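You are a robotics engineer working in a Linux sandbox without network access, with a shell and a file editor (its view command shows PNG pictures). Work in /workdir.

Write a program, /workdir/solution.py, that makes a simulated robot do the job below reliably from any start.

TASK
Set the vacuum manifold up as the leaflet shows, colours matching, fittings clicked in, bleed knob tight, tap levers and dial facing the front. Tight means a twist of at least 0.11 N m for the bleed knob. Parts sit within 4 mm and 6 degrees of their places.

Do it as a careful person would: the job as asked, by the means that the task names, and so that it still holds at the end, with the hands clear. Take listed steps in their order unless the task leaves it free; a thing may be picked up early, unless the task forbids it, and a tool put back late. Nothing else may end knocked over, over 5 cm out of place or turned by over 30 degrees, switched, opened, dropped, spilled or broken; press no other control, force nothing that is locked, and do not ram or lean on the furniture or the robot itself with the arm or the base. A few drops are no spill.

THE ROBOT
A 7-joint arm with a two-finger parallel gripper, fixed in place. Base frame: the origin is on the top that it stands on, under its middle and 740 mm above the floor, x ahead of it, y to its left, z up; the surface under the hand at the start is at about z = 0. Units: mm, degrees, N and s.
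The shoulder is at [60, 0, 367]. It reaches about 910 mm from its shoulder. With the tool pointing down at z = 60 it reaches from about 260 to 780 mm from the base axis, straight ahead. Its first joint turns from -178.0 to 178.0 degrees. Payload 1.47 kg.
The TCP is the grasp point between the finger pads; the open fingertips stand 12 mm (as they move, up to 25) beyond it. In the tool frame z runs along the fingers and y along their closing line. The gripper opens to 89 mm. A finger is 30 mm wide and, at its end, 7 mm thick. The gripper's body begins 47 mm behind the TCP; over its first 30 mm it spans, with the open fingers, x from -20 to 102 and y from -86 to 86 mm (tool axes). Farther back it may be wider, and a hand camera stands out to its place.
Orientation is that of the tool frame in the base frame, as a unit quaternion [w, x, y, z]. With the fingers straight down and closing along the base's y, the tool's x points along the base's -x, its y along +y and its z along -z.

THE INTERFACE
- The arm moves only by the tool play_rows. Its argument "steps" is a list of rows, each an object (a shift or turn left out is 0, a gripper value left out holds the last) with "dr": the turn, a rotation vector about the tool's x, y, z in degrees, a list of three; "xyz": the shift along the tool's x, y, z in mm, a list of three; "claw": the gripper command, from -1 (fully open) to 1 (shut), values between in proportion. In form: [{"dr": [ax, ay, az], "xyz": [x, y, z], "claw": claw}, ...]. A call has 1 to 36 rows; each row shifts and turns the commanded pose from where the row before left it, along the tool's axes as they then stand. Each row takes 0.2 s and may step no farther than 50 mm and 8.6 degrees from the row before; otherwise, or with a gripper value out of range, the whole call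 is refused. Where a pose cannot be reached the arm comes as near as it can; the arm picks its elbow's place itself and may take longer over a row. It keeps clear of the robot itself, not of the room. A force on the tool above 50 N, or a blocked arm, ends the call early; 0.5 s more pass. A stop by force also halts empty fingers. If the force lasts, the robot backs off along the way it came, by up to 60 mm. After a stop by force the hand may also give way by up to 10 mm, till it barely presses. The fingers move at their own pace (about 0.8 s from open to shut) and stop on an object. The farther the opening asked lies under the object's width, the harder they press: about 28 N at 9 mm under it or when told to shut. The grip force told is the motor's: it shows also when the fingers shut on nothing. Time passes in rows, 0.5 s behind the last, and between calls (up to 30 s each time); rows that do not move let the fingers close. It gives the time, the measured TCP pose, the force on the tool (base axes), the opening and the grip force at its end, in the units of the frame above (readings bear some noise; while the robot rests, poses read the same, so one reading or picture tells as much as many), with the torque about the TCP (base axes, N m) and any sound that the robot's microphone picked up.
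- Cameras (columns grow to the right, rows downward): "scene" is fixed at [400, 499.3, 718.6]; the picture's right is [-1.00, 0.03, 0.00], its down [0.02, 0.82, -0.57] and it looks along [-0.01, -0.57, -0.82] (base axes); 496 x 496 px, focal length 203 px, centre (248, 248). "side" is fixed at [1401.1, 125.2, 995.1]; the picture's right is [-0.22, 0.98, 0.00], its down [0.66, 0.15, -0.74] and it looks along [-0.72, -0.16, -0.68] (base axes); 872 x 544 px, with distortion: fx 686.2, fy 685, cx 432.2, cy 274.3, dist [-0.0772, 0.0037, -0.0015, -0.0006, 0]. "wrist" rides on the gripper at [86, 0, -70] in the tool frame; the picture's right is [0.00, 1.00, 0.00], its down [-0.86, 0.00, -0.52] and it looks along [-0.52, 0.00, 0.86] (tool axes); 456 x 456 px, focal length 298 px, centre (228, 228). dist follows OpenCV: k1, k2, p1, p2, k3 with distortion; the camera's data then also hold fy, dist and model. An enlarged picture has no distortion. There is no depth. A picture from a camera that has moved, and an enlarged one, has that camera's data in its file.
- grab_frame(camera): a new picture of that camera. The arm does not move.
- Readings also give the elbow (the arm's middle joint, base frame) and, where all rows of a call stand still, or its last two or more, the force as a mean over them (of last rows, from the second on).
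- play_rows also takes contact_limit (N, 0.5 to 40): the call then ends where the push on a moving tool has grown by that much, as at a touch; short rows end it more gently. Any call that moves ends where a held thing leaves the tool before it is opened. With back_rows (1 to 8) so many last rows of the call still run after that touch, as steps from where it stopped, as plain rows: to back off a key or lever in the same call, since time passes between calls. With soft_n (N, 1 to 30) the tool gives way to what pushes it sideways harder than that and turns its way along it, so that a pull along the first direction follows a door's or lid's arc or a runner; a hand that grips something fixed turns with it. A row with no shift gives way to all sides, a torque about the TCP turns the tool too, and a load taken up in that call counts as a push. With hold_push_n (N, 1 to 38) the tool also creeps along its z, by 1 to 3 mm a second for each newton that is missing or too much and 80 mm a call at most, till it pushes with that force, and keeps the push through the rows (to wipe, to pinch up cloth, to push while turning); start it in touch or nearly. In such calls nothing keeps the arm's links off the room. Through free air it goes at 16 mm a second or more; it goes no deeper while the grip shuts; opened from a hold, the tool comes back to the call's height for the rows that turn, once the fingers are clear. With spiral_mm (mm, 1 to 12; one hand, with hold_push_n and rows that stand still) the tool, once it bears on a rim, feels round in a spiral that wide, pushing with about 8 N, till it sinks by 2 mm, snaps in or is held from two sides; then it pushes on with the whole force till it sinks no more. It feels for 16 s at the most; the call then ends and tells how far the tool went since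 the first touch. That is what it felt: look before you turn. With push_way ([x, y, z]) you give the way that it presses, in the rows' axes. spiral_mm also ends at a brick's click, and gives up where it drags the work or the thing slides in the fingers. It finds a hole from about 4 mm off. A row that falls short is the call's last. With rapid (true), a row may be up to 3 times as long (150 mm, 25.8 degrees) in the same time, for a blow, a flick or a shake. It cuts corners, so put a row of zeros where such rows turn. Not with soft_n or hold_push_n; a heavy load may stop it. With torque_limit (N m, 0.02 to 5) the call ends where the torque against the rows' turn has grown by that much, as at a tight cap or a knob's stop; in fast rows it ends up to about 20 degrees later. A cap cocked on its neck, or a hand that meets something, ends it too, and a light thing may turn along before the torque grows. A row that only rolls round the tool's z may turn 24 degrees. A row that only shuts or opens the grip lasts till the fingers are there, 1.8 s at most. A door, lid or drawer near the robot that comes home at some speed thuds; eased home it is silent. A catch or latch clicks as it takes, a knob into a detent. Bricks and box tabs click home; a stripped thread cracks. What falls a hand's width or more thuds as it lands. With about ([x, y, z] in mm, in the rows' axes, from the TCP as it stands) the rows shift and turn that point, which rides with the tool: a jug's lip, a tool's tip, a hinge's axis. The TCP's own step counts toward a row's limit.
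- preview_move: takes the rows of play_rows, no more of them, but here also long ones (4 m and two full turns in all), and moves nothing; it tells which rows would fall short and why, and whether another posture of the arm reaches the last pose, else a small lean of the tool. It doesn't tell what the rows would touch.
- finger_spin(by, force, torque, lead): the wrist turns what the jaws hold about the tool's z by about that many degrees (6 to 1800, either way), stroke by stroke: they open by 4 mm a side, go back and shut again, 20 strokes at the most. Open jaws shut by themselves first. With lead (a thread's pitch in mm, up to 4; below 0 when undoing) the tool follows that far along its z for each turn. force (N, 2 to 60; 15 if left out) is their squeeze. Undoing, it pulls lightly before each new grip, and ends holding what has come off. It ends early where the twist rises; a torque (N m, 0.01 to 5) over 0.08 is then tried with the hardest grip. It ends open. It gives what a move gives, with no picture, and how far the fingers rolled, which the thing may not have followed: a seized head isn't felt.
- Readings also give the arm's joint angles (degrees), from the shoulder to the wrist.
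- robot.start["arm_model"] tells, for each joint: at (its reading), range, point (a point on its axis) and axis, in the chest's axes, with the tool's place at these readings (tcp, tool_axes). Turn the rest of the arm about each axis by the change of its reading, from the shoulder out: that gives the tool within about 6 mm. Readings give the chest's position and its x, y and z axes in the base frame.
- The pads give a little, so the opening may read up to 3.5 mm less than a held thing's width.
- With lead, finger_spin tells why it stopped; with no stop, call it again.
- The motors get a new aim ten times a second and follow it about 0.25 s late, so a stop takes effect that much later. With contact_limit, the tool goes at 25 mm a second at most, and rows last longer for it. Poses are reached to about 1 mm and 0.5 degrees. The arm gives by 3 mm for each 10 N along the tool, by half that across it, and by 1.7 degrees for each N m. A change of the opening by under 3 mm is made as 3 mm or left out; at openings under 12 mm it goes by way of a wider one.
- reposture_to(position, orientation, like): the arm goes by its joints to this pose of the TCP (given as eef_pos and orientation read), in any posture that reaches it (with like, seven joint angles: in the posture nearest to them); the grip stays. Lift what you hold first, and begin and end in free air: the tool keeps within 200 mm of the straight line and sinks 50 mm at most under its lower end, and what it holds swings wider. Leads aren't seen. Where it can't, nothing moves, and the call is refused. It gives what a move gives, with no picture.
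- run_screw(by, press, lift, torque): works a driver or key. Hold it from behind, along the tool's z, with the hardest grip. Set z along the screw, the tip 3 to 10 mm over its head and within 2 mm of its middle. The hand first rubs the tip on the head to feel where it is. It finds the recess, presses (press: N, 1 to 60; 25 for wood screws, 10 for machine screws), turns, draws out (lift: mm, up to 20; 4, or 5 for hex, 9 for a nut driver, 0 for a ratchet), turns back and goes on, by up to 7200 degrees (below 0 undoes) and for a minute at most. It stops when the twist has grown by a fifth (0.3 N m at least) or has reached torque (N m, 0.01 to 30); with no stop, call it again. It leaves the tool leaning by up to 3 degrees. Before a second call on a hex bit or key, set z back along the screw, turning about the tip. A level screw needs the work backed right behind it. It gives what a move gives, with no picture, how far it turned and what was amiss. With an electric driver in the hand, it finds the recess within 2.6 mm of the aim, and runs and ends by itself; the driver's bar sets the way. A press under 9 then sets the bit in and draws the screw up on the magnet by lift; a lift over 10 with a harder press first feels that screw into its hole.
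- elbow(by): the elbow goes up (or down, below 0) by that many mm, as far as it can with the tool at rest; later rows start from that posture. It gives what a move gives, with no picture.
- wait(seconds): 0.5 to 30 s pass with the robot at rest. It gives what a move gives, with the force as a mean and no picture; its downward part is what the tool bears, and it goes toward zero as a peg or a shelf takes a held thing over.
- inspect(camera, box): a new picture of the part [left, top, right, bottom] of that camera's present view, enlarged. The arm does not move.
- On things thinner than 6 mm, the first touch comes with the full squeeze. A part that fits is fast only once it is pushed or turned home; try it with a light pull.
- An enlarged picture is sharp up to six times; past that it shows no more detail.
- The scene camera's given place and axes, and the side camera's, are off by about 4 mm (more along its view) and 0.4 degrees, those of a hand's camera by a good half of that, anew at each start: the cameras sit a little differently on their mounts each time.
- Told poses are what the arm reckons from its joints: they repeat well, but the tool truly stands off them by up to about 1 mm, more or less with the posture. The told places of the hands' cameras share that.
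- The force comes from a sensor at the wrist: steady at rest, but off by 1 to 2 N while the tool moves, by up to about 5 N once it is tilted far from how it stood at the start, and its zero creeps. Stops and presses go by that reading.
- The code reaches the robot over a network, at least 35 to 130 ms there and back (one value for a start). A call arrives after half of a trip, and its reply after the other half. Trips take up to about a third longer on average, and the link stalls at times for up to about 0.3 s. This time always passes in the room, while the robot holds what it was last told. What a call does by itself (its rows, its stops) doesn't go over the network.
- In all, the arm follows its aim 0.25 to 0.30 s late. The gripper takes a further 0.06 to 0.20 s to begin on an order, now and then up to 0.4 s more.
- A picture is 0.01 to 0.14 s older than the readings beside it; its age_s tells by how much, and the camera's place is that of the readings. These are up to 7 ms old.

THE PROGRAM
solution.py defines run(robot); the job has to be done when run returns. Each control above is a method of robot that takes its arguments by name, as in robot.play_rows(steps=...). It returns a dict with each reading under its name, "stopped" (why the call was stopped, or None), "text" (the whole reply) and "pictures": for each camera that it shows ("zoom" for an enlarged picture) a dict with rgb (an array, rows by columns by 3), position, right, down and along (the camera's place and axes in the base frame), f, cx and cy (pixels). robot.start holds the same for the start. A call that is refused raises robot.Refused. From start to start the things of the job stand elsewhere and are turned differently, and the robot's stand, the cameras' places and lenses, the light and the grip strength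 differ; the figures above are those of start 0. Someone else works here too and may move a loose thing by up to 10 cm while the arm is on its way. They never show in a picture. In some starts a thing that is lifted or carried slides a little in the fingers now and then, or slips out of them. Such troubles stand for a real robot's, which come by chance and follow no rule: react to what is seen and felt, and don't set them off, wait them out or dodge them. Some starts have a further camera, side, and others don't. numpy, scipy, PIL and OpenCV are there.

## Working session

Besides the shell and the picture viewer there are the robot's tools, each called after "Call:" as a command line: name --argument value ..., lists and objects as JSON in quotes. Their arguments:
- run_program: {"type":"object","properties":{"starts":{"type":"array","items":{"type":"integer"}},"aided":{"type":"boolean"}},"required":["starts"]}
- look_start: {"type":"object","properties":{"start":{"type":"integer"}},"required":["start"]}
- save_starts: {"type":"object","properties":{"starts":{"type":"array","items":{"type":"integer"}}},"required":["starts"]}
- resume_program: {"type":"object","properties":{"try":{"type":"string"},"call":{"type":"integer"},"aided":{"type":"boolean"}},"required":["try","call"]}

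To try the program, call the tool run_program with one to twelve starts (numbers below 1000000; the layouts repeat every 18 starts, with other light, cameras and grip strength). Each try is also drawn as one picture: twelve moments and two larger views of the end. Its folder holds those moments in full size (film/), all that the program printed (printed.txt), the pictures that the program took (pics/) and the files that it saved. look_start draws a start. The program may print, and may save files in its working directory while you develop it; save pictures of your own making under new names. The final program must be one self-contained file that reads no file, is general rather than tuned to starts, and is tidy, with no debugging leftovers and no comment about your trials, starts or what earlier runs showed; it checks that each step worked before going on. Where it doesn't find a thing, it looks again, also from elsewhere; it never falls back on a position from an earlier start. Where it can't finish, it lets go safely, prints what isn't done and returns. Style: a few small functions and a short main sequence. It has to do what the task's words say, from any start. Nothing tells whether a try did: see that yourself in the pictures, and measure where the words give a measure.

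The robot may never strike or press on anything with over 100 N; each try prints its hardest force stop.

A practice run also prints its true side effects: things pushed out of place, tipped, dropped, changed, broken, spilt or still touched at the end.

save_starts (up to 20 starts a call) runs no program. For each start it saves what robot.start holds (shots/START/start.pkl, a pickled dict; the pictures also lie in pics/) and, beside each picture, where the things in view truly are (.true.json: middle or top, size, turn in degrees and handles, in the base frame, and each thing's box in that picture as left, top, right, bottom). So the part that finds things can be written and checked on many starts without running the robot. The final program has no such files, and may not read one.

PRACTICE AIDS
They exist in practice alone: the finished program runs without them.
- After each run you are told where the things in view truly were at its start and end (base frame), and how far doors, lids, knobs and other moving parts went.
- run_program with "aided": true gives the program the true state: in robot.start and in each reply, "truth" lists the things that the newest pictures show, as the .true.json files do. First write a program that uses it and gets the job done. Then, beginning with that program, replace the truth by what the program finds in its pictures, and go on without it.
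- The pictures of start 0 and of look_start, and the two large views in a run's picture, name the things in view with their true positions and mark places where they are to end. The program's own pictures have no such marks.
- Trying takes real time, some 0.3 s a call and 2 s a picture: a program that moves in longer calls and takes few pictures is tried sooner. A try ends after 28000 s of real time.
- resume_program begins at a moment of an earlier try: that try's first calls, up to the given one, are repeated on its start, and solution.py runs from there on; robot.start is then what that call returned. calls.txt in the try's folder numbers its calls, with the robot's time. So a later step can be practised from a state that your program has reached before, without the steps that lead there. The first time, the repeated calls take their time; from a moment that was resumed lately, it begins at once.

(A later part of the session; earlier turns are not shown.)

Call:
run_program --starts '[1,3,4,7,10,12,15,17]'

```text
start 1: the program ran to its end; ended at 2889 s after 1756 calls; force stops 0; side effects: none; picture: runs/041_start1/film.png
truly, at the start (base frame, mm): vial carrier middle [268.0, 253.0, 38.0], turned 51.0 degrees; manifold lid middle [293.0, 132.0, 22.0], turned 48.0 degrees; red vial middle [520.0, 61.0, 30.0], turned -35.0 degrees; yellow vial middle [793.0, -235.0, 30.0], turned 6.0 degrees; green vial middle [570.0, 14.0, 30.0], turned -136.0 degrees; blue vial middle [320.0, -213.0, 30.0], turned -61.0 degrees; red tap middle [620.0, -186.0, 28.0], turned -41.0 degrees; red cartridge middle [382.0, -157.0, 9.0], turned 108.0 degrees; yellow tap middle [585.0, -225.0, 28.0], turned -41.0 degrees; yellow cartridge middle [449.0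, -157.0, 9.0], turned 161.0 degrees; green tap middle [551.0, -264.0, 28.0], turned -41.0 degrees; green cartridge middle [743.0, -125.0, 9.0], turned -84.0 degrees; blue tap middle [520.0, -338.0, 11.0], turned 88.0 degrees; blue cartridge middle [451.0, -269.0, 9.0], turned 74.0 degrees; brass hose nipple middle [423.0, 143.0, 8.0], turned -117.0 degrees; small dial gauge middle [284.0, -99.0, 11.0], turned -111.0 degrees
truly, at the end (base frame, mm): vial carrier middle [446.0, 20.0, 55.0], turned -45.0 degrees; manifold lid middle [445.0, 22.0, 99.0], turned -46.0 degrees; red vial middle [389.0, 76.0, 51.0], turned -120.0 degrees; yellow vial middle [421.0, 45.0, 51.0], turned -75.0 degrees; green vial middle [471.0, -6.0, 51.0], turned -71.0 degrees; blue vial middle [502.0, -37.0, 51.0], turned 28.0 degrees; red tap middle [344.0, -272.0, 7.0], turned 180.0 degrees; red cartridge middle [382.0, -157.0, 9.0], turned 108.0 degrees; yellow tap middle [416.0, 45.0, 130.0], turned -45.0 degrees; yellow cartridge middle [420.0, 48.0, 175.0], turned 74.0 degrees; green tap middle [467.0, -7.0, 130.0], turned -45.0 degrees; green cartridge middle [470.0, -3.0, 175.0], turned 32.0 degrees; blue tap middle [498.0, -38.0, 130.0], turned -46.0 degrees; blue cartridge middle [500.0, -35.0, 175.0], turned 45.0 degrees; brass hose nipple middle [354.0, 23.0, 45.0], turned -101.0 degrees; small dial gauge middle [401.0, -23.0, 53.0], turned -44.0 degrees



























































































































































































































































































































































































































































































































































































































































































































































































































































































































































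




































































































































































































































































































































































































































































































































































































































































































































































































































































































































































































































































































































































































































































































































































































































































































































































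calls 1756 real 3481 cpu 796 setbacks 21 failed ['knob', 'red tap']

start 3: the program ran to its end; ended at 2573 s after 1571 calls; force stops 1, the hardest at 50 N; side effects: none; picture: runs/041_start3/film.png
truly, at the start (base frame, mm): vial carrier middle [102.0, 284.0, 38.0], turned 85.0 degrees; manifold lid middle [192.0, 279.0, 22.0], turned 91.0 degrees; red vial middle [533.0, 62.0, 30.0], turned -31.0 degrees; yellow vial middle [762.0, 377.0, 30.0], turned -135.0 degrees; green vial middle [569.0, 366.0, 30.0], turned -69.0 degrees; blue vial middle [337.0, 79.0, 30.0], turned -8.0 degrees; red tap middle [644.0, 306.0, 28.0], turned 3.0 degrees; red cartridge middle [756.0, 27.0, 9.0], turned -19.0 degrees; yellow tap middle [647.0, 255.0, 28.0], turned 3.0 degrees; yellow cartridge middle [791.0, 125.0, 14.0], turned -10.0 degrees; green tap middle [649.0, 203.0, 28.0], turned 3.0 degrees; green cartridge middle [798.0, 77.0, 14.0], turned -93.0 degrees; blue tap middle [652.0, 151.0, 28.0], turned 3.0 degrees; blue cartridge middle [430.0, 398.0, 9.0], turned 135.0 degrees; brass hose nipple middle [612.0, 40.0, 8.0], turned -4.0 degrees; small dial gauge middle [404.0, 71.0, 11.0], turned 124.0 degrees
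truly, at the end (base frame, mm): vial carrier middle [399.0, 280.0, 55.0], turned -180.0 degrees; manifold lid middle [399.0, 282.0, 99.0], turned 0.0 degrees; red vial middle [319.0, 279.0, 51.0], turned 52.0 degrees; yellow vial middle [362.0, 279.0, 51.0], turned 68.0 degrees; green vial middle [435.0, 280.0, 51.0], turned -10.0 degrees; blue vial middle [479.0, 280.0, 51.0], turned 65.0 degrees; red tap middle [319.0, 277.0, 130.0], turned 0.0 degrees; red cartridge middle [319.0, 282.0, 175.0], turned 75.0 degrees; yellow tap middle [363.0, 277.0, 130.0], turned 1.0 degrees; yellow cartridge middle [363.0, 282.0, 175.0], turned 84.0 degrees; green tap middle [435.0, 277.0, 130.0], turned 0.0 degrees; green cartridge middle [435.0, 282.0, 175.0], turned 83.0 degrees; blue tap middle [479.0, 277.0, 130.0], turned 0.0 degrees; blue cartridge middle [479.0, 282.0, 175.0], turned 83.0 degrees; brass hose nipple middle [334.0, 217.0, 45.0], turned -88.0 degrees; small dial gauge middle [400.0, 217.0, 53.0], turned 1.0 degrees












































































































































































































































































































































































































































































































































































































































































































































































































































































































































































































































































































































































































































































































































































































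





































































































































































































































































































































































































































































































































































































































































































































































































































































































































































































































































































































calls 1571 real 3022 cpu 384 setbacks 3 failed []

start 4: the program ran to its end; ended at 2780 s after 2332 calls; force stops 0; side effects: none; picture: runs/041_start4/film.png
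truly, at the start (base frame, mm): vial carrier middle [89.0, 281.0, 38.0], turned 90.0 degrees; manifold lid middle [201.0, 329.0, 22.0], turned 81.0 degrees; red vial middle [513.0, 77.0, 30.0], turned 41.0 degrees; yellow vial middle [600.0, 71.0, 30.0], turned -61.0 degrees; green vial middle [399.0, 411.0, 30.0], turned 57.0 degrees; blue vial middle [750.0, 126.0, 30.0], turned 27.0 degrees; red tap middle [638.0, 364.0, 28.0], turned 3.0 degrees; red cartridge middle [540.0, 186.0, 15.0], turned -178.0 degrees; yellow tap middle [641.0, 312.0, 28.0], turned 3.0 degrees; yellow cartridge middle [808.0, 307.0, 9.0], turned -34.0 degrees; green tap middle [644.0, 260.0, 28.0], turned 3.0 degrees; green cartridge middle [642.0, 159.0, 9.0], turned 49.0 degrees; blue tap middle [647.0, 208.0, 28.0], turned 3.0 degrees; blue cartridge middle [516.0, 142.0, 9.0], turned 21.0 degrees; brass hose nipple middle [410.0, 107.0, 8.0], turned -83.0 degrees; small dial gauge middle [493.0, 428.0, 11.0], turned -22.0 degrees
truly, at the end (base frame, mm): vial carrier middle [399.0, 330.0, 55.0], turned -1.0 degrees; manifold lid middle [664.0, 71.0, 22.0], turned 72.0 degrees; red vial middle [51.0, 471.0, 9.0], turned -1.0 degrees; yellow vial middle [363.0, 330.0, 51.0], turned 27.0 degrees; green vial middle [434.0, 330.0, 51.0], turned 100.0 degrees; blue vial middle [479.0, 329.0, 51.0], turned 134.0 degrees; red tap middle [638.0, 364.0, 28.0], turned 3.0 degrees; red cartridge middle [540.0, 186.0, 15.0], turned -178.0 degrees; yellow tap middle [641.0, 312.0, 28.0], turned 3.0 degrees; yellow cartridge middle [808.0, 307.0, 9.0], turned -34.0 degrees; green tap middle [644.0, 260.0, 28.0], turned 3.0 degrees; green cartridge middle [636.0, 158.0, 8.0], turned 148.0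 degrees; blue tap middle [647.0, 208.0, 28.0], turned 3.0 degrees; blue cartridge middle [516.0, 142.0, 9.0], turned 21.0 degrees; brass hose nipple middle [334.0, 267.0, 45.0], turned -91.0 degrees; small dial gauge middle [400.0, 267.0, 53.0], turned 0.0 degrees






















































































































































































































































































































































































































































































































































































































































































































































































































































































































































































































































































































































































































































































































































































































































































































































































































































































































































































































































































































































































































































































































































































































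









































































































































































































































































































calls 2332 real 3028 cpu 359 setbacks 23 failed ['red vial', 'lid']

start 7: the program ran to its end; ended at 2696 s after 1591 calls; force stops 0; side effects: none; picture: runs/041_start7/film.png
truly, at the start (base frame, mm): vial carrier middle [410.0, 185.0, 38.0], turned 38.0 degrees; manifold lid middle [370.0, 21.0, 22.0], turned 45.0 degrees; red vial middle [696.0, -157.0, 30.0], turned 171.0 degrees; yellow vial middle [817.0, -368.0, 30.0], turned 98.0 degrees; green vial middle [380.0, -326.0, 30.0], turned 15.0 degrees; blue vial middle [583.0, -273.0, 30.0], turned -60.0 degrees; red tap middle [701.0, -276.0, 28.0], turned -46.0 degrees; red cartridge middle [558.0, -470.0, 9.0], turned -168.0 degrees; yellow tap middle [663.0, -312.0, 28.0], turned -46.0 degrees; yellow cartridge middle [772.0, -218.0, 9.0], turned -132.0 degrees; green tap middle [626.0, -349.0, 28.0], turned -46.0 degrees; green cartridge middle [784.0, -398.0, 9.0], turned -73.0 degrees; blue tap middle [588.0, -385.0, 28.0], turned -46.0 degrees; blue cartridge middle [503.0, -387.0, 9.0], turned -107.0 degrees; brass hose nipple middle [355.0, -276.0, 8.0], turned 56.0 degrees; small dial gauge middle [279.0, -168.0, 11.0], turned 36.0 degrees
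truly, at the end (base frame, mm): vial carrier middle [517.0, -117.0, 55.0], turned 135.0 degrees; manifold lid middle [517.0, -117.0, 99.0], turned -45.0 degrees; red vial middle [461.0, -60.0, 51.0], turned 112.0 degrees; yellow vial middle [491.0, -92.0, 51.0], turned -99.0 degrees; green vial middle [542.0, -143.0, 51.0], turned 34.0 degrees; blue vial middle [573.0, -174.0, 51.0], turned 65.0 degrees; red tap middle [457.0, -64.0, 130.0], turned -45.0 degrees; red cartridge middle [460.0, -61.0, 175.0], turned 23.0 degrees; yellow tap middle [488.0, -95.0, 130.0], turned -45.0 degrees; yellow cartridge middle [491.0, -92.0, 175.0], turned 37.0 degrees; green tap middle [539.0, -146.0, 130.0], turned -44.0 degrees; green cartridge middle [542.0, -143.0, 175.0], turned 23.0 degrees; blue tap middle [570.0, -177.0, 130.0], turned -45.0 degrees; blue cartridge middle [573.0, -174.0, 175.0], turned 46.0 degrees; brass hose nipple middle [425.0, -118.0, 45.0], turned -101.0 degrees; small dial gauge middle [472.0, -165.0, 53.0], turned -45.0 degrees





















































































































































































































































































































































































































































































































































































































































































































































































































































































































































































































































































































































































































































































































































































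




























































































































































































































































































































































































































































































































































































































































































































































































































































































































































































































































































































































calls 1591 real 3241 cpu 400 setbacks 2 failed []

start 10: the program ran to its end; ended at 3987 s after 2808 calls; force stops 1, the hardest at 50 N; side effects: none; picture: runs/041_start10/film.png
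truly, at the start (base frame, mm): vial carrier middle [95.0, 314.0, 38.0], turned 86.0 degrees; manifold lid middle [209.0, 236.0, 22.0], turned 90.0 degrees; red vial middle [377.0, 379.0, 30.0], turned -71.0 degrees; yellow vial middle [624.0, 375.0, 30.0], turned -143.0 degrees; green vial middle [511.0, 389.0, 30.0], turned -71.0 degrees; blue vial middle [618.0, -4.0, 30.0], turned -177.0 degrees; red tap middle [650.0, 311.0, 28.0], turned 0.0 degrees; red cartridge middle [557.0, 112.0, 9.0], turned 107.0 degrees; yellow tap middle [650.0, 259.0, 28.0], turned 0.0 degrees; yellow cartridge middle [697.0, 376.0, 9.0], turned -157.0 degrees; green tap middle [650.0, 207.0, 28.0], turned 0.0 degrees; green cartridge middle [690.0, 127.0, 9.0], turned 120.0 degrees; blue tap middle [650.0, 155.0, 28.0], turned 0.0 degrees; blue cartridge middle [440.0, 381.0, 9.0], turned 156.0 degrees; brass hose nipple middle [518.0, 345.0, 8.0], turned 149.0 degrees; small dial gauge middle [647.0, 93.0, 11.0], turned 68.0 degrees
truly, at the end (base frame, mm): vial carrier middle [399.0, 280.0, 55.0], turned 0.0 degrees; manifold lid middle [400.0, 282.0, 99.0], turned 0.0 degrees; red vial middle [319.0, 281.0, 51.0], turned -159.0 degrees; yellow vial middle [362.0, 279.0, 51.0], turned -84.0 degrees; green vial middle [434.0, 279.0, 51.0], turned -23.0 degrees; blue vial middle [479.0, 280.0, 51.0], turned -171.0 degrees; red tap middle [320.0, 277.0, 130.0], turned -1.0 degrees; red cartridge middle [320.0, 282.0, 175.0], turned 82.0 degrees; yellow tap middle [364.0, 277.0, 130.0], turned 0.0 degrees; yellow cartridge middle [364.0, 282.0, 175.0], turned -82.0 degrees; green tap middle [436.0, 277.0, 130.0], turned 1.0 degrees; green cartridge middle [435.0, 282.0, 175.0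], turned 70.0 degrees; blue tap middle [480.0, 276.0, 130.0], turned 0.0 degrees; blue cartridge middle [479.0, 281.0, 175.0], turned 22.0 degrees; brass hose nipple middle [334.0, 217.0, 45.0], turned -60.0 degrees; small dial gauge middle [578.0, 117.0, 11.0], turned 100.0 degrees



































































































































































































































































































































































































































































































































































































































































































































































































































































































































































































































































































































































































































































































































































































































































































































































































































































































































































































































































































































































































































































































































































































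






































































































































































































































































































































calls 2808 real 4446 cpu 623 setbacks 17 failed ['gauge']

start 12: the program ran to its end; ended at 2838 s after 1774 calls; force stops 0; side effects: none; picture: runs/041_start12/film.png
truly, at the start (base frame, mm): vial carrier middle [241.0, 88.0, 38.0], turned 41.0 degrees; manifold lid middle [307.0, 21.0, 22.0], turned 48.0 degrees; red vial middle [677.0, -449.0, 30.0], turned -154.0 degrees; yellow vial middle [601.0, -375.0, 30.0], turned -20.0 degrees; green vial middle [750.0, -350.0, 30.0], turned -150.0 degrees; blue vial middle [360.0, -251.0, 30.0], turned 70.0 degrees; red tap middle [710.0, -197.0, 28.0], turned -43.0 degrees; red cartridge middle [825.0, -218.0, 9.0], turned 69.0 degrees; yellow tap middle [674.0, -235.0, 28.0], turned -43.0 degrees; yellow cartridge middle [505.0, -446.0, 9.0], turned -137.0 degrees; green tap middle [638.0, -273.0, 28.0], turned -43.0 degrees; green cartridge middle [832.0, -173.0, 9.0], turned 14.0 degrees; blue tap middle [602.0, -311.0, 28.0], turned -43.0 degrees; blue cartridge middle [566.0, 13.0, 9.0], turned -134.0 degrees; brass hose nipple middle [291.0, -194.0, 8.0], turned 159.0 degrees; small dial gauge middle [481.0, -410.0, 11.0], turned -168.0 degrees
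truly, at the end (base frame, mm): vial carrier middle [518.0, -49.0, 55.0], turned -45.0 degrees; manifold lid middle [517.0, -49.0, 99.0], turned -46.0 degrees; red vial middle [462.0, 9.0, 51.0], turned -75.0 degrees; yellow vial middle [494.0, -23.0, 51.0], turned 68.0 degrees; green vial middle [544.0, -74.0, 51.0], turned -64.0 degrees; blue vial middle [576.0, -106.0, 51.0], turned 152.0 degrees; red tap middle [457.0, 5.0, 130.0], turned -54.0 degrees; red cartridge middle [825.0, -218.0, 9.0], turned 69.0 degrees; yellow tap middle [488.0, -27.0, 130.0], turned -45.0 degrees; yellow cartridge middle [491.0, -24.0, 175.0], turned 38.0 degrees; green tap middle [538.0, -79.0, 130.0], turned -44.0 degrees; green cartridge middle [542.0, -75.0, 175.0], turned 21.0 degrees; blue tap middle [569.0, -110.0, 130.0], turned -44.0 degrees; blue cartridge middle [572.0, -106.0, 175.0], turned 23.0 degrees; brass hose nipple middle [425.0, -47.0, 45.0], turned -90.0 degrees; small dial gauge middle [472.0, -94.0, 53.0], turned -45.0 degrees

































































































































































































































































































































































































































































































































































































































































































































































































































































































































































































































































































































































































































































































































































































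







































































































































































































































































































































































































































































































































































































































































































































































































































































































































































































































































































































calls 1774 real 3287 cpu 406 setbacks 6 failed ['red tap']

start 15: the program ran to its end; ended at 2690 s after 1631 calls; force stops 1, the hardest at 50 N; side effects: none; picture: runs/041_start15/film.png
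truly, at the start (base frame, mm): vial carrier middle [54.0, 411.0, 38.0], turned 89.0 degrees; manifold lid middle [138.0, 341.0, 22.0], turned 87.0 degrees; red vial middle [755.0, 295.0, 30.0], turned 122.0 degrees; yellow vial middle [241.0, 123.0, 30.0], turned 51.0 degrees; green vial middle [374.0, 406.0, 30.0], turned -43.0 degrees; blue vial middle [537.0, 119.0, 30.0], turned 70.0 degrees; red tap middle [594.0, 371.0, 28.0], turned -2.0 degrees; red cartridge middle [736.0, 163.0, 9.0], turned -25.0 degrees; yellow tap middle [592.0, 319.0, 28.0], turned -2.0 degrees; yellow cartridge middle [634.0, 291.0, 8.0], turned 170.0 degrees; green tap middle [591.0, 267.0, 28.0], turned -2.0 degrees; green cartridge middle [705.0, 397.0, 9.0], turned 99.0 degrees; blue tap middle [589.0, 215.0, 28.0], turned -2.0 degrees; blue cartridge middle [708.0, 322.0, 9.0], turned -105.0 degrees; brass hose nipple middle [294.0, 154.0, 8.0], turned -85.0 degrees; small dial gauge middle [441.0, 86.0, 11.0], turned 157.0 degrees
truly, at the end (base frame, mm): vial carrier middle [349.0, 331.0, 55.0], turned -1.0 degrees; manifold lid middle [349.0, 332.0, 99.0], turned 0.0 degrees; red vial middle [268.0, 332.0, 51.0], turned 14.0 degrees; yellow vial middle [312.0, 332.0, 51.0], turned 111.0 degrees; green vial middle [384.0, 330.0, 51.0], turned -114.0 degrees; blue vial middle [428.0, 329.0, 51.0], turned 147.0 degrees; red tap middle [269.0, 327.0, 130.0], turned -2.0 degrees; red cartridge middle [269.0, 332.0, 175.0], turned 105.0 degrees; yellow tap middle [313.0, 327.0, 130.0], turned 0.0 degrees; yellow cartridge middle [313.0, 332.0, 175.0], turned 112.0 degrees; green tap middle [385.0, 327.0, 130.0], turned 0.0 degrees; green cartridge middle [385.0, 331.0,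 175.0], turned 81.0 degrees; blue tap middle [429.0, 327.0, 130.0], turned 1.0 degrees; blue cartridge middle [428.0, 331.0, 175.0], turned 81.0 degrees; brass hose nipple middle [284.0, 267.0, 45.0], turned -60.0 degrees; small dial gauge middle [350.0, 267.0, 53.0], turned 0.0 degrees































































































































































































































































































































































































































































































































































































































































































































































































































































































































































































































































































































































































































































































































































































































































































































































































































































































































































































































































































































































































































































































































































































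











































































































































































































































































































































calls 1631 real 3417 cpu 799 setbacks 13 failed ['knob']

start 17: the program ran to its end; ended at 3633 s after 2198 calls; force stops 0; side effects: none; picture: runs/041_start17/film.png
truly, at the start (base frame, mm): vial carrier middle [-8.0, 308.0, 38.0], turned 93.0 degrees; manifold lid middle [116.0, 297.0, 22.0], turned 90.0 degrees; red vial middle [571.0, 132.0, 30.0], turned 34.0 degrees; yellow vial middle [581.0, 485.0, 30.0], turned 129.0 degrees; green vial middle [399.0, 194.0, 30.0], turned 20.0 degrees; blue vial middle [498.0, 66.0, 30.0], turned 17.0 degrees; red tap middle [536.0, 356.0, 28.0], turned 1.0 degrees; red cartridge middle [652.0, 231.0, 9.0], turned -93.0 degrees; yellow tap middle [537.0, 304.0, 28.0], turned 1.0 degrees; yellow cartridge middle [658.0, 432.0, 9.0], turned 0.0 degrees; green tap middle [538.0, 252.0, 28.0], turned 1.0 degrees; green cartridge middle [697.0, 275.0, 9.0], turned -178.0 degrees; blue tap middle [539.0, 200.0, 28.0], turned 1.0 degrees; blue cartridge middle [438.0, 103.0, 9.0], turned 87.0 degrees; brass hose nipple middle [262.0, 422.0, 8.0], turned -77.0 degrees; small dial gauge middle [326.0, 146.0, 11.0], turned 57.0 degrees
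truly, at the end (base frame, mm): vial carrier middle [299.0, 329.0, 55.0], turned 0.0 degrees; manifold lid middle [299.0, 331.0, 99.0], turned 0.0 degrees; red vial middle [219.0, 329.0, 51.0], turned -21.0 degrees; yellow vial middle [263.0, 329.0, 51.0], turned 174.0 degrees; green vial middle [334.0, 330.0, 51.0], turned 65.0 degrees; blue vial middle [379.0, 329.0, 51.0], turned 104.0 degrees; red tap middle [-22.0, 331.0, 18.0], turned -115.0 degrees; red cartridge middle [652.0, 231.0, 9.0], turned -93.0 degrees; yellow tap middle [263.0, 326.0, 130.0], turned -1.0 degrees; yellow cartridge middle [263.0, 331.0, 175.0], turned 120.0 degrees; green tap middle [335.0, 326.0, 130.0], turned 1.0 degrees; green cartridge middle [335.0, 331.0, 175.0], turned 68.0 degrees; blue tap middle [379.0, 326.0, 130.0], turned 0.0 degrees; blue cartridge middle [378.0, 331.0, 175.0], turned 90.0 degrees; brass hose nipple middle [234.0, 267.0, 45.0], turned -90.0 degrees; small dial gauge middle [300.0, 267.0, 53.0], turned 0.0 degrees










































































































































































































































































































































































































































































































































































































































































































































































































































































































































































































































































































































































































































































































































































































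




















































































































































































































































































































































































































































































































































































































































































































































































































































































































































































































































































































calls 2198 real 4571 cpu 1100 setbacks 29 failed ['knob', 'red tap']
```

```bash
cd /workdir; ls runs | tail -20; wc -l src/*
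```

```text
[ctx6] started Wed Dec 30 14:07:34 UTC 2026
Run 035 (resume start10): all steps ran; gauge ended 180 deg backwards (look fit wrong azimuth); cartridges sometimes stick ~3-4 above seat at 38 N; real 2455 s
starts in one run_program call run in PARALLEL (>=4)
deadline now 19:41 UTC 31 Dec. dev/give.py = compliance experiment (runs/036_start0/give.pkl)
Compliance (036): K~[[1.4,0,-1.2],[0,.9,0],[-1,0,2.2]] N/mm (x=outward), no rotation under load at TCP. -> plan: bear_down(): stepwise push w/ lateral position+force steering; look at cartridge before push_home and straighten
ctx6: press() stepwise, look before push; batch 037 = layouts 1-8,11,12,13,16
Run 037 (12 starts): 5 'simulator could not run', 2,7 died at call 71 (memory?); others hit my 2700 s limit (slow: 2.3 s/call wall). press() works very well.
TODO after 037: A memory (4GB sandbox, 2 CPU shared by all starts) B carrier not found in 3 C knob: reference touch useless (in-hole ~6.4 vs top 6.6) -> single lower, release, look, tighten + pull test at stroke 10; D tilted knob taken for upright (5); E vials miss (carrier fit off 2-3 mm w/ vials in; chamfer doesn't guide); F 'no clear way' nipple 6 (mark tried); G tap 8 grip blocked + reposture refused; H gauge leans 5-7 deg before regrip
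[ctx7] started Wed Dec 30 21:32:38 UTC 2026; vial catches at ledge 24 (needs wiggle); wall time = 1.3 x sim time
done ctx7: A (uint8 paints), B (plate mask, slides), D (knob rests, prior as candidate); dev/surv.py, shots(run,a,b)
done ctx7: C,E (rub), F, G (squared at hover, sweep fallback), H
batch 038 = 0,3,4,6,7,12,16,17 launched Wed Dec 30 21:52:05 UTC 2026
Run 038: full success 0,6,16; failed carrier 3,4; red cart 3, green cart 7, red+green cart 12, lid 17. 8 parallel OK (50 min)
[ctx8] started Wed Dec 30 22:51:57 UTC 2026
ctx8: swivel grasps + extra cartridge holds + enters(); dev/far.py tests far cartridges only; dev/lib.py = why(), nearmap()
run 039: swivel works live (7, 12); remaining: 'no clear way' in put_down after slip
IK decay fix; dev/routes.py N = offline plan+route check; batch 040 = 1,2,5,8,9,11,13,14 launched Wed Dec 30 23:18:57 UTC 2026
Run 040: full success 2,5,8,9,11,13; failed gauge in 1 (backwards), yellow vial in 14 (not moved)
fixed after 040: look_at_seat ranks by sharp edges; search jitter + search for missing at stock; access checks rise 55
gauge rests added, full-circle seat search w/ prior bonus; dev/drop.py (drops parts on purpose); batch 041 = 1,3,4,7,10,12,15,17 with drops, launched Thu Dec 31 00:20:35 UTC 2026
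038_start7
039_start12
039_start2
039_start7
040_start1
040_start11
040_start13
040_start14
040_start2
040_start5
040_start8
040_start9
041_start1
041_start10
041_start12
041_start15
041_start17
041_start3
041_start4
041_start7
   83 src/a_geometry.py
  171 src/b_models.py
  380 src/c_vision.py
  144 src/d_arm.py
  127 src/e_room.py
  214 src/f_station.py
  198 src/g_plan.py
  109 src/h_seats.py
  341 src/i_steps.py
 1767 total
```

```bash
cd /workdir; cat src/a_geometry.py src/b_models.py
```

```text
"""Sets the vacuum manifold up as its leaflet shows.

Everything is found with the wrist camera, by fitting simple models of the parts to the edges in its pictures.
Lengths are in mm, angles in degrees, poses are 4 x 4 matrices in the base frame.
"""
import itertools
import re
from contextlib import suppress
from dataclasses import dataclass, replace
from functools import cache

import cv2
import numpy as np
from scipy.ndimage import gaussian_filter1d
from scipy.spatial import cKDTree
from scipy.spatial.transform import Rotation

X, Y, Z = np.eye(3)


class Setback(Exception):
    """A step did not work; looking again and retrying may cure it."""


# ---------------------------------------------------------------- geometry

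def unit(v):
    return np.asarray(v, float) / (np.linalg.norm(v, axis=-1, keepdims=True) + 1e-12)


def frame(axes=np.eye(3), origin=(0, 0, 0)):
    pose = np.eye(4)
    pose[:3, :3], pose[:3, 3] = axes, origin
    return pose


def shift(*xyz):
    return frame(origin=np.ravel(xyz))


def turn(axis, angle):
    return frame(Rotation.from_rotvec(unit(axis) * angle, degrees=True).as_matrix())


def twist(xyz_and_turn):
    return frame(Rotation.from_rotvec(xyz_and_turn[3:], degrees=True).as_matrix(), xyz_and_turn[:3])


def untwist(pose):
    return np.r_[pose[:3, 3], Rotation.from_matrix(pose[:3, :3]).as_rotvec(degrees=True)]


def inv(pose):
    return frame(pose[:3, :3].T, -pose[:3, :3].T @ pose[:3, 3])


def apply(pose, points):
    return np.asarray(points, float) @ pose[:3, :3].T + pose[:3, 3]


def about(point, motion):
    return shift(point) @ motion @ shift(-np.asarray(point, float))


def raised(pose, by):
    return shift(0, 0, by) @ pose


def heading(v):
    return np.degrees(np.arctan2(v[1], v[0]))


def wrap(angle):
    return (angle + 180) % 360 - 180


def angle_between(a, b):
    return np.degrees(np.arccos(np.clip(unit(a) @ unit(b), -1, 1)))


def swing(a, b):
    """The least turn that takes direction a to direction b."""
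    return turn(np.cross(a, b), angle_between(a, b))

# ---------------------------------------------------------------- the things

@dataclass
class Solid:
    """A convex piece of a thing between two like rings of points. Higher layers are drawn over lower ones.

    The paint "own" is the part's colour, "shiny" shows nothing but edges, "any" and "clear" just hide what is
    behind them, and "glass" is only in the way.
    """
    paint: str
    rings: np.ndarray
    layer: int = 0

    def moved(self, pose):
        return Solid(self.paint, apply(pose, self.rings), self.layer)

    def surface(self, spacing):
        low, high = self.rings
        for ring in (0, 1):
            closed = np.r_[self.rings[ring], self.rings[ring, :1]]
            steps = np.ceil(np.linalg.norm(np.diff(closed, axis=0), axis=1) / spacing).astype(int) if not ring else steps
            at = np.concatenate([i + np.arange(n) / n for i, n in enumerate(steps)])
            dense = np.stack([np.interp(at, np.arange(len(closed)), column) for column in closed.T], 1)
            low, high = (low, dense) if ring else (dense, high)
        sheets = [(low, high), (low, low.mean(0)), (high, high.mean(0))]
        return np.concatenate([np.linspace(a, b, int(np.linalg.norm(a - b, axis=1).min() / spacing) + 2).reshape(-1, 3)
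                               for a, b in sheets])


def drum(paint, z0, z1, diameter, top_diameter=None, at=(0, 0), layer=0):
    angles = np.linspace(0, 2 * np.pi, 40, endpoint=False)
    return Solid(paint, np.array([np.c_[at[0] + d / 2 * np.cos(angles), at[1] + d / 2 * np.sin(angles), np.full(40, z)]
                                  for z, d in ((z0, diameter), (z1, top_diameter or diameter))]), layer)


def block(paint, xs, ys, zs, layer=0):
    corners = [(xs[0], ys[0]), (xs[1], ys[0]), (xs[1], ys[1]), (xs[0], ys[1])]
    return Solid(paint, np.array([[(x, y, z) for x, y in corners] for z in zs], float), layer)


def facing_front(z):
    return shift(0, 0, z) @ turn(X, 90)


# Each thing has its origin under its foot, z up and its front toward -y.
COLOURS = ("red", "yellow", "green", "blue")
PORT_X = dict(zip(COLOURS, (-80, -36, 36, 80)))
BAR_X = {"nipple": -66, "gauge": 0, "knob": 66}
BAR_Y, BAR_TOP, TANK_FLOOR, TANK_RIM, RACK_TOP, PLATE_TOP = -65, 34, 17, 98, 18, 100
SHAPES = {
    "manifold": [block("blue", (-130, 130), (-86, 38), (0, 8)),
                 block("any", (-85, 85), (BAR_Y - 14, BAR_Y + 14), (8, BAR_TOP), 1),
                 block("white", (-85, 85), (BAR_Y - 14, BAR_Y + 14), (BAR_TOP, BAR_TOP), 2),
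                 *[drum("hole", BAR_TOP, BAR_TOP, 8.4, at=(x, BAR_Y), layer=3) for x in BAR_X.values()],
                 *[block("any", (-120, 120), ys, (8, TANK_RIM), 4) for ys in ((-29, -24), (24, 29))],
                 *[block("any", xs, (-29, 29), (8, TANK_RIM), 4) for xs in ((-120, -115), (115, 120))]],
    "leaflet": [block("sheet", (-220, 220), (0, 310), (0, 0)).moved(turn(X, 60))],
    "plate": [block("any", (-130, 139), (-130, 215), (68, PLATE_TOP))],
    "stand": [drum("any", PLATE_TOP, 300, 130, at=(60, 0)), drum("any", PLATE_TOP, 1000, 70, at=(-100, 170))],
    "keep-out": [block("any", (-137, 146), (-137, 222), (85, 107)), drum("any", 115, 300, 170, at=(60, 0))],
    "fingers": [block("black", (-14.05, 15.15), (side * 44.4, side * 52.15), (-10, 11)) for side in (1, -1)],
    "carrier": [block("any", (-111.5, 111.5), (-20.5, 20.5), (0, 8)),
                block("any", (-109, 109), (-18.5, 18.5), (8, 32)),
                block("white", (-109, 109), (-18.5, 18.5), (32, 32), 1),
                *[drum("hole", 32, 32, 19.2, at=(x, 0), layer=2) for x in PORT_X.values()],
                drum("any", 32, 76, 16, layer=3)],
    "lid": [block("any", (-120, 120), (-29, 29), (21.5, 33)),
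            block("white", (-120, 120), (-29, 29), (33, 33), 1),
            *[drum(colour, 33, 33, 31.6, at=(x, 0), layer=2) for colour, x in PORT_X.items()],
            *[drum("any", 33, 43, 14, 12, at=(x, 0), layer=3) for x in PORT_X.values()]],
    "vial": [drum("glass", 0, 60, 18.2), drum("own", 21.6, 54.3, 18.3), drum("clear", 54.3, 60, 18.3)],
    "knob": [drum("yellow", 0, 7, 7.6), drum("yellow", 7, 14, 14), drum("dark", 14, 27.5, 26.7),
             drum("black", 27.5, 27.5, 4.2)],
    "nipple": [drum("yellow", 0.3, 12, 8.8), drum("yellow", 12.3, 27.7, 16), drum("yellow", 28, 46, 8.8)],
    "gauge": [drum("yellow", 0.3, 11, 8), block("yellow", (-7.5, 7.5), (-7.5, 7.5), (11, 20)),
              *[drum(paint, z0, z1, d).moved(facing_front(40))
                for paint, z0, z1, d in (("mirror", -11, -11, 38), ("shiny", -10, 10, 40), ("white", 11, 11, 35.5))]],
    "tap": [drum("white", 0, 8, 4.5), drum("own", 8, 34.6, 12.5, 11.8),
            drum("black", 6.3, 11, 5.6).moved(facing_front(16)), block("black", (-7.2, 7.2), (-15.6, -11), (13.6, 18.7))],
    "cartridge": [drum("white", 0, 8, 4.5), drum("white", 8, 12, 11, 17.3), drum("white", 12, 26.2, 17.3),
                  drum("own", 26.2, 64.3, 17.4), drum("white", 64.3, 70, 17.3), drum("white", 70, 72, 22),
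                  drum("shiny", 72, 72, 14.2)],
}
ROUND, LARGE = ("vial", "knob", "nipple", "cartridge"), ("carrier", "lid")


def cloud_of(solids, spacing=2.5):
    points = np.concatenate([solid.surface(spacing) for solid in solids if solid.paint != "hole"])
    return points[np.unique(np.round(points / (0.7 * spacing)), axis=0, return_index=True)[1]]


CLOUDS = {kind: cloud_of(solids, 5 if kind in ("leaflet", "plate", "stand", "keep-out") else 2.5) for kind, solids in SHAPES.items()}


def lying(height, spin=0, lean=90):
    """A pose on the bench with the foot toward +x and the foot's middle at this height."""
    return shift(0, 0, height) @ turn(Y, -lean) @ turn(Z, spin)


def standing(*heights):
    return [shift(0, 0, z) for z in heights]


# How a thing is found: the paint of a telltale patch, the patch's middle, its area, and how the thing may rest.
SIGNS = {
    "manifold": ("white", (0, BAR_Y, BAR_TOP), (2500, 8000), standing(0)),
    "lid": ("red", (PORT_X["red"], 0, 33), (350, 900), standing(0)),
    "carrier": ("white", (0, 0, 30), (3500, 14000), standing(0)),
    "vial": ("own", (0, 0, 32), (50, 1100), standing(0) + [lying(9.3)]),
    "knob": ("spot", (0, 0, 21), (200, 1900),
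             standing(0, RACK_TOP - 7) + [lying(3.1, lean=54), lying(13.4), lying(27.5, lean=180)]),
    "nipple": ("yellow", (0, 0, 22), (170, 750), [lying(8)]),
    "gauge": ("yellow", (0, 0, 12), (70, 450),
              [lying(11, -90), lying(11, 90), lying(3.7, 0, 66), lying(3.7, 180, 66)]),
    "tap": ("own", (0, 0, 23), (60, 520), standing(RACK_TOP - 8) + [lying(6.3, spin) for spin in (-8, 90, 188)]),
    "cartridge": ("own", (0, 0, 45), (350, 1000), [lying(8.8), lying(20.2, lean=100)]),
}


@dataclass(eq=False)
class Thing:
    kind: str
    colour: str = ""
    pose: np.ndarray = None
    done: bool = False
    square: bool = True
    detours: int = 0

    def __str__(self):
        return f"{self.colour} {self.kind}".strip()

    def paint(self, name):
        return self.colour if name == "own" else name

    def at(self, pose):
        return Thing(self.kind, self.colour, pose)

    def cloud(self):
        return apply(self.pose, CLOUDS[self.kind])

    def middle(self):
        return apply(self.pose, (CLOUDS[self.kind].min(0) + CLOUDS[self.kind].max(0)) / 2)


# ---------------------------------------------------------------- the hand's shape

CAMERA = frame(np.array([[0, 1, 0], [-.8553, 0, -.5181], [-.5181, 0, .8553]]).T, (86, 0, -70))
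FULLY_OPEN = 88


def fingertip(opening):
    """How far the fingertips stand beyond the TCP."""
    return np.interp(opening, (0, 22, 45, 67, 89), (24, 24.3, 23, 19, 12))


@cache
def hand_boxes(opening):
    """The hand's +y half as boxes (x, y, z ranges) in the tool frame, the pad first."""
    y, tip = opening / 2, fingertip(opening)
    elbow = np.interp(opening, (0, 45, 89), (52, 72, 87))
    return np.array([[(-15, 15), (y, y + 7), (tip - 38, tip)],
                     [(-7, 7), (y + 7, y + 14), (tip - 40, tip - 8)],
                     [(-12, 12), (y + 2, y + 19), (tip - 52, tip - 39)],
                     [(-12, 12), (y + 2, y + 33), (tip - 70, tip - 49)],
                     [(-6, 6), (y + 20, elbow), (tip - 100, tip - 56)],
                     [(-27, 31), (-52, 52), (-85, -47)],
                     [(-39, 39), (-52, 52), (-170, -85)],
                     [(-56, 80), (-17, 17), (-132, -80)],
                     [(76, 110), (-15, 15), (-100, -64)],
                     [(-55, 55), (-58, 58), (-300, -150)]], float)
```

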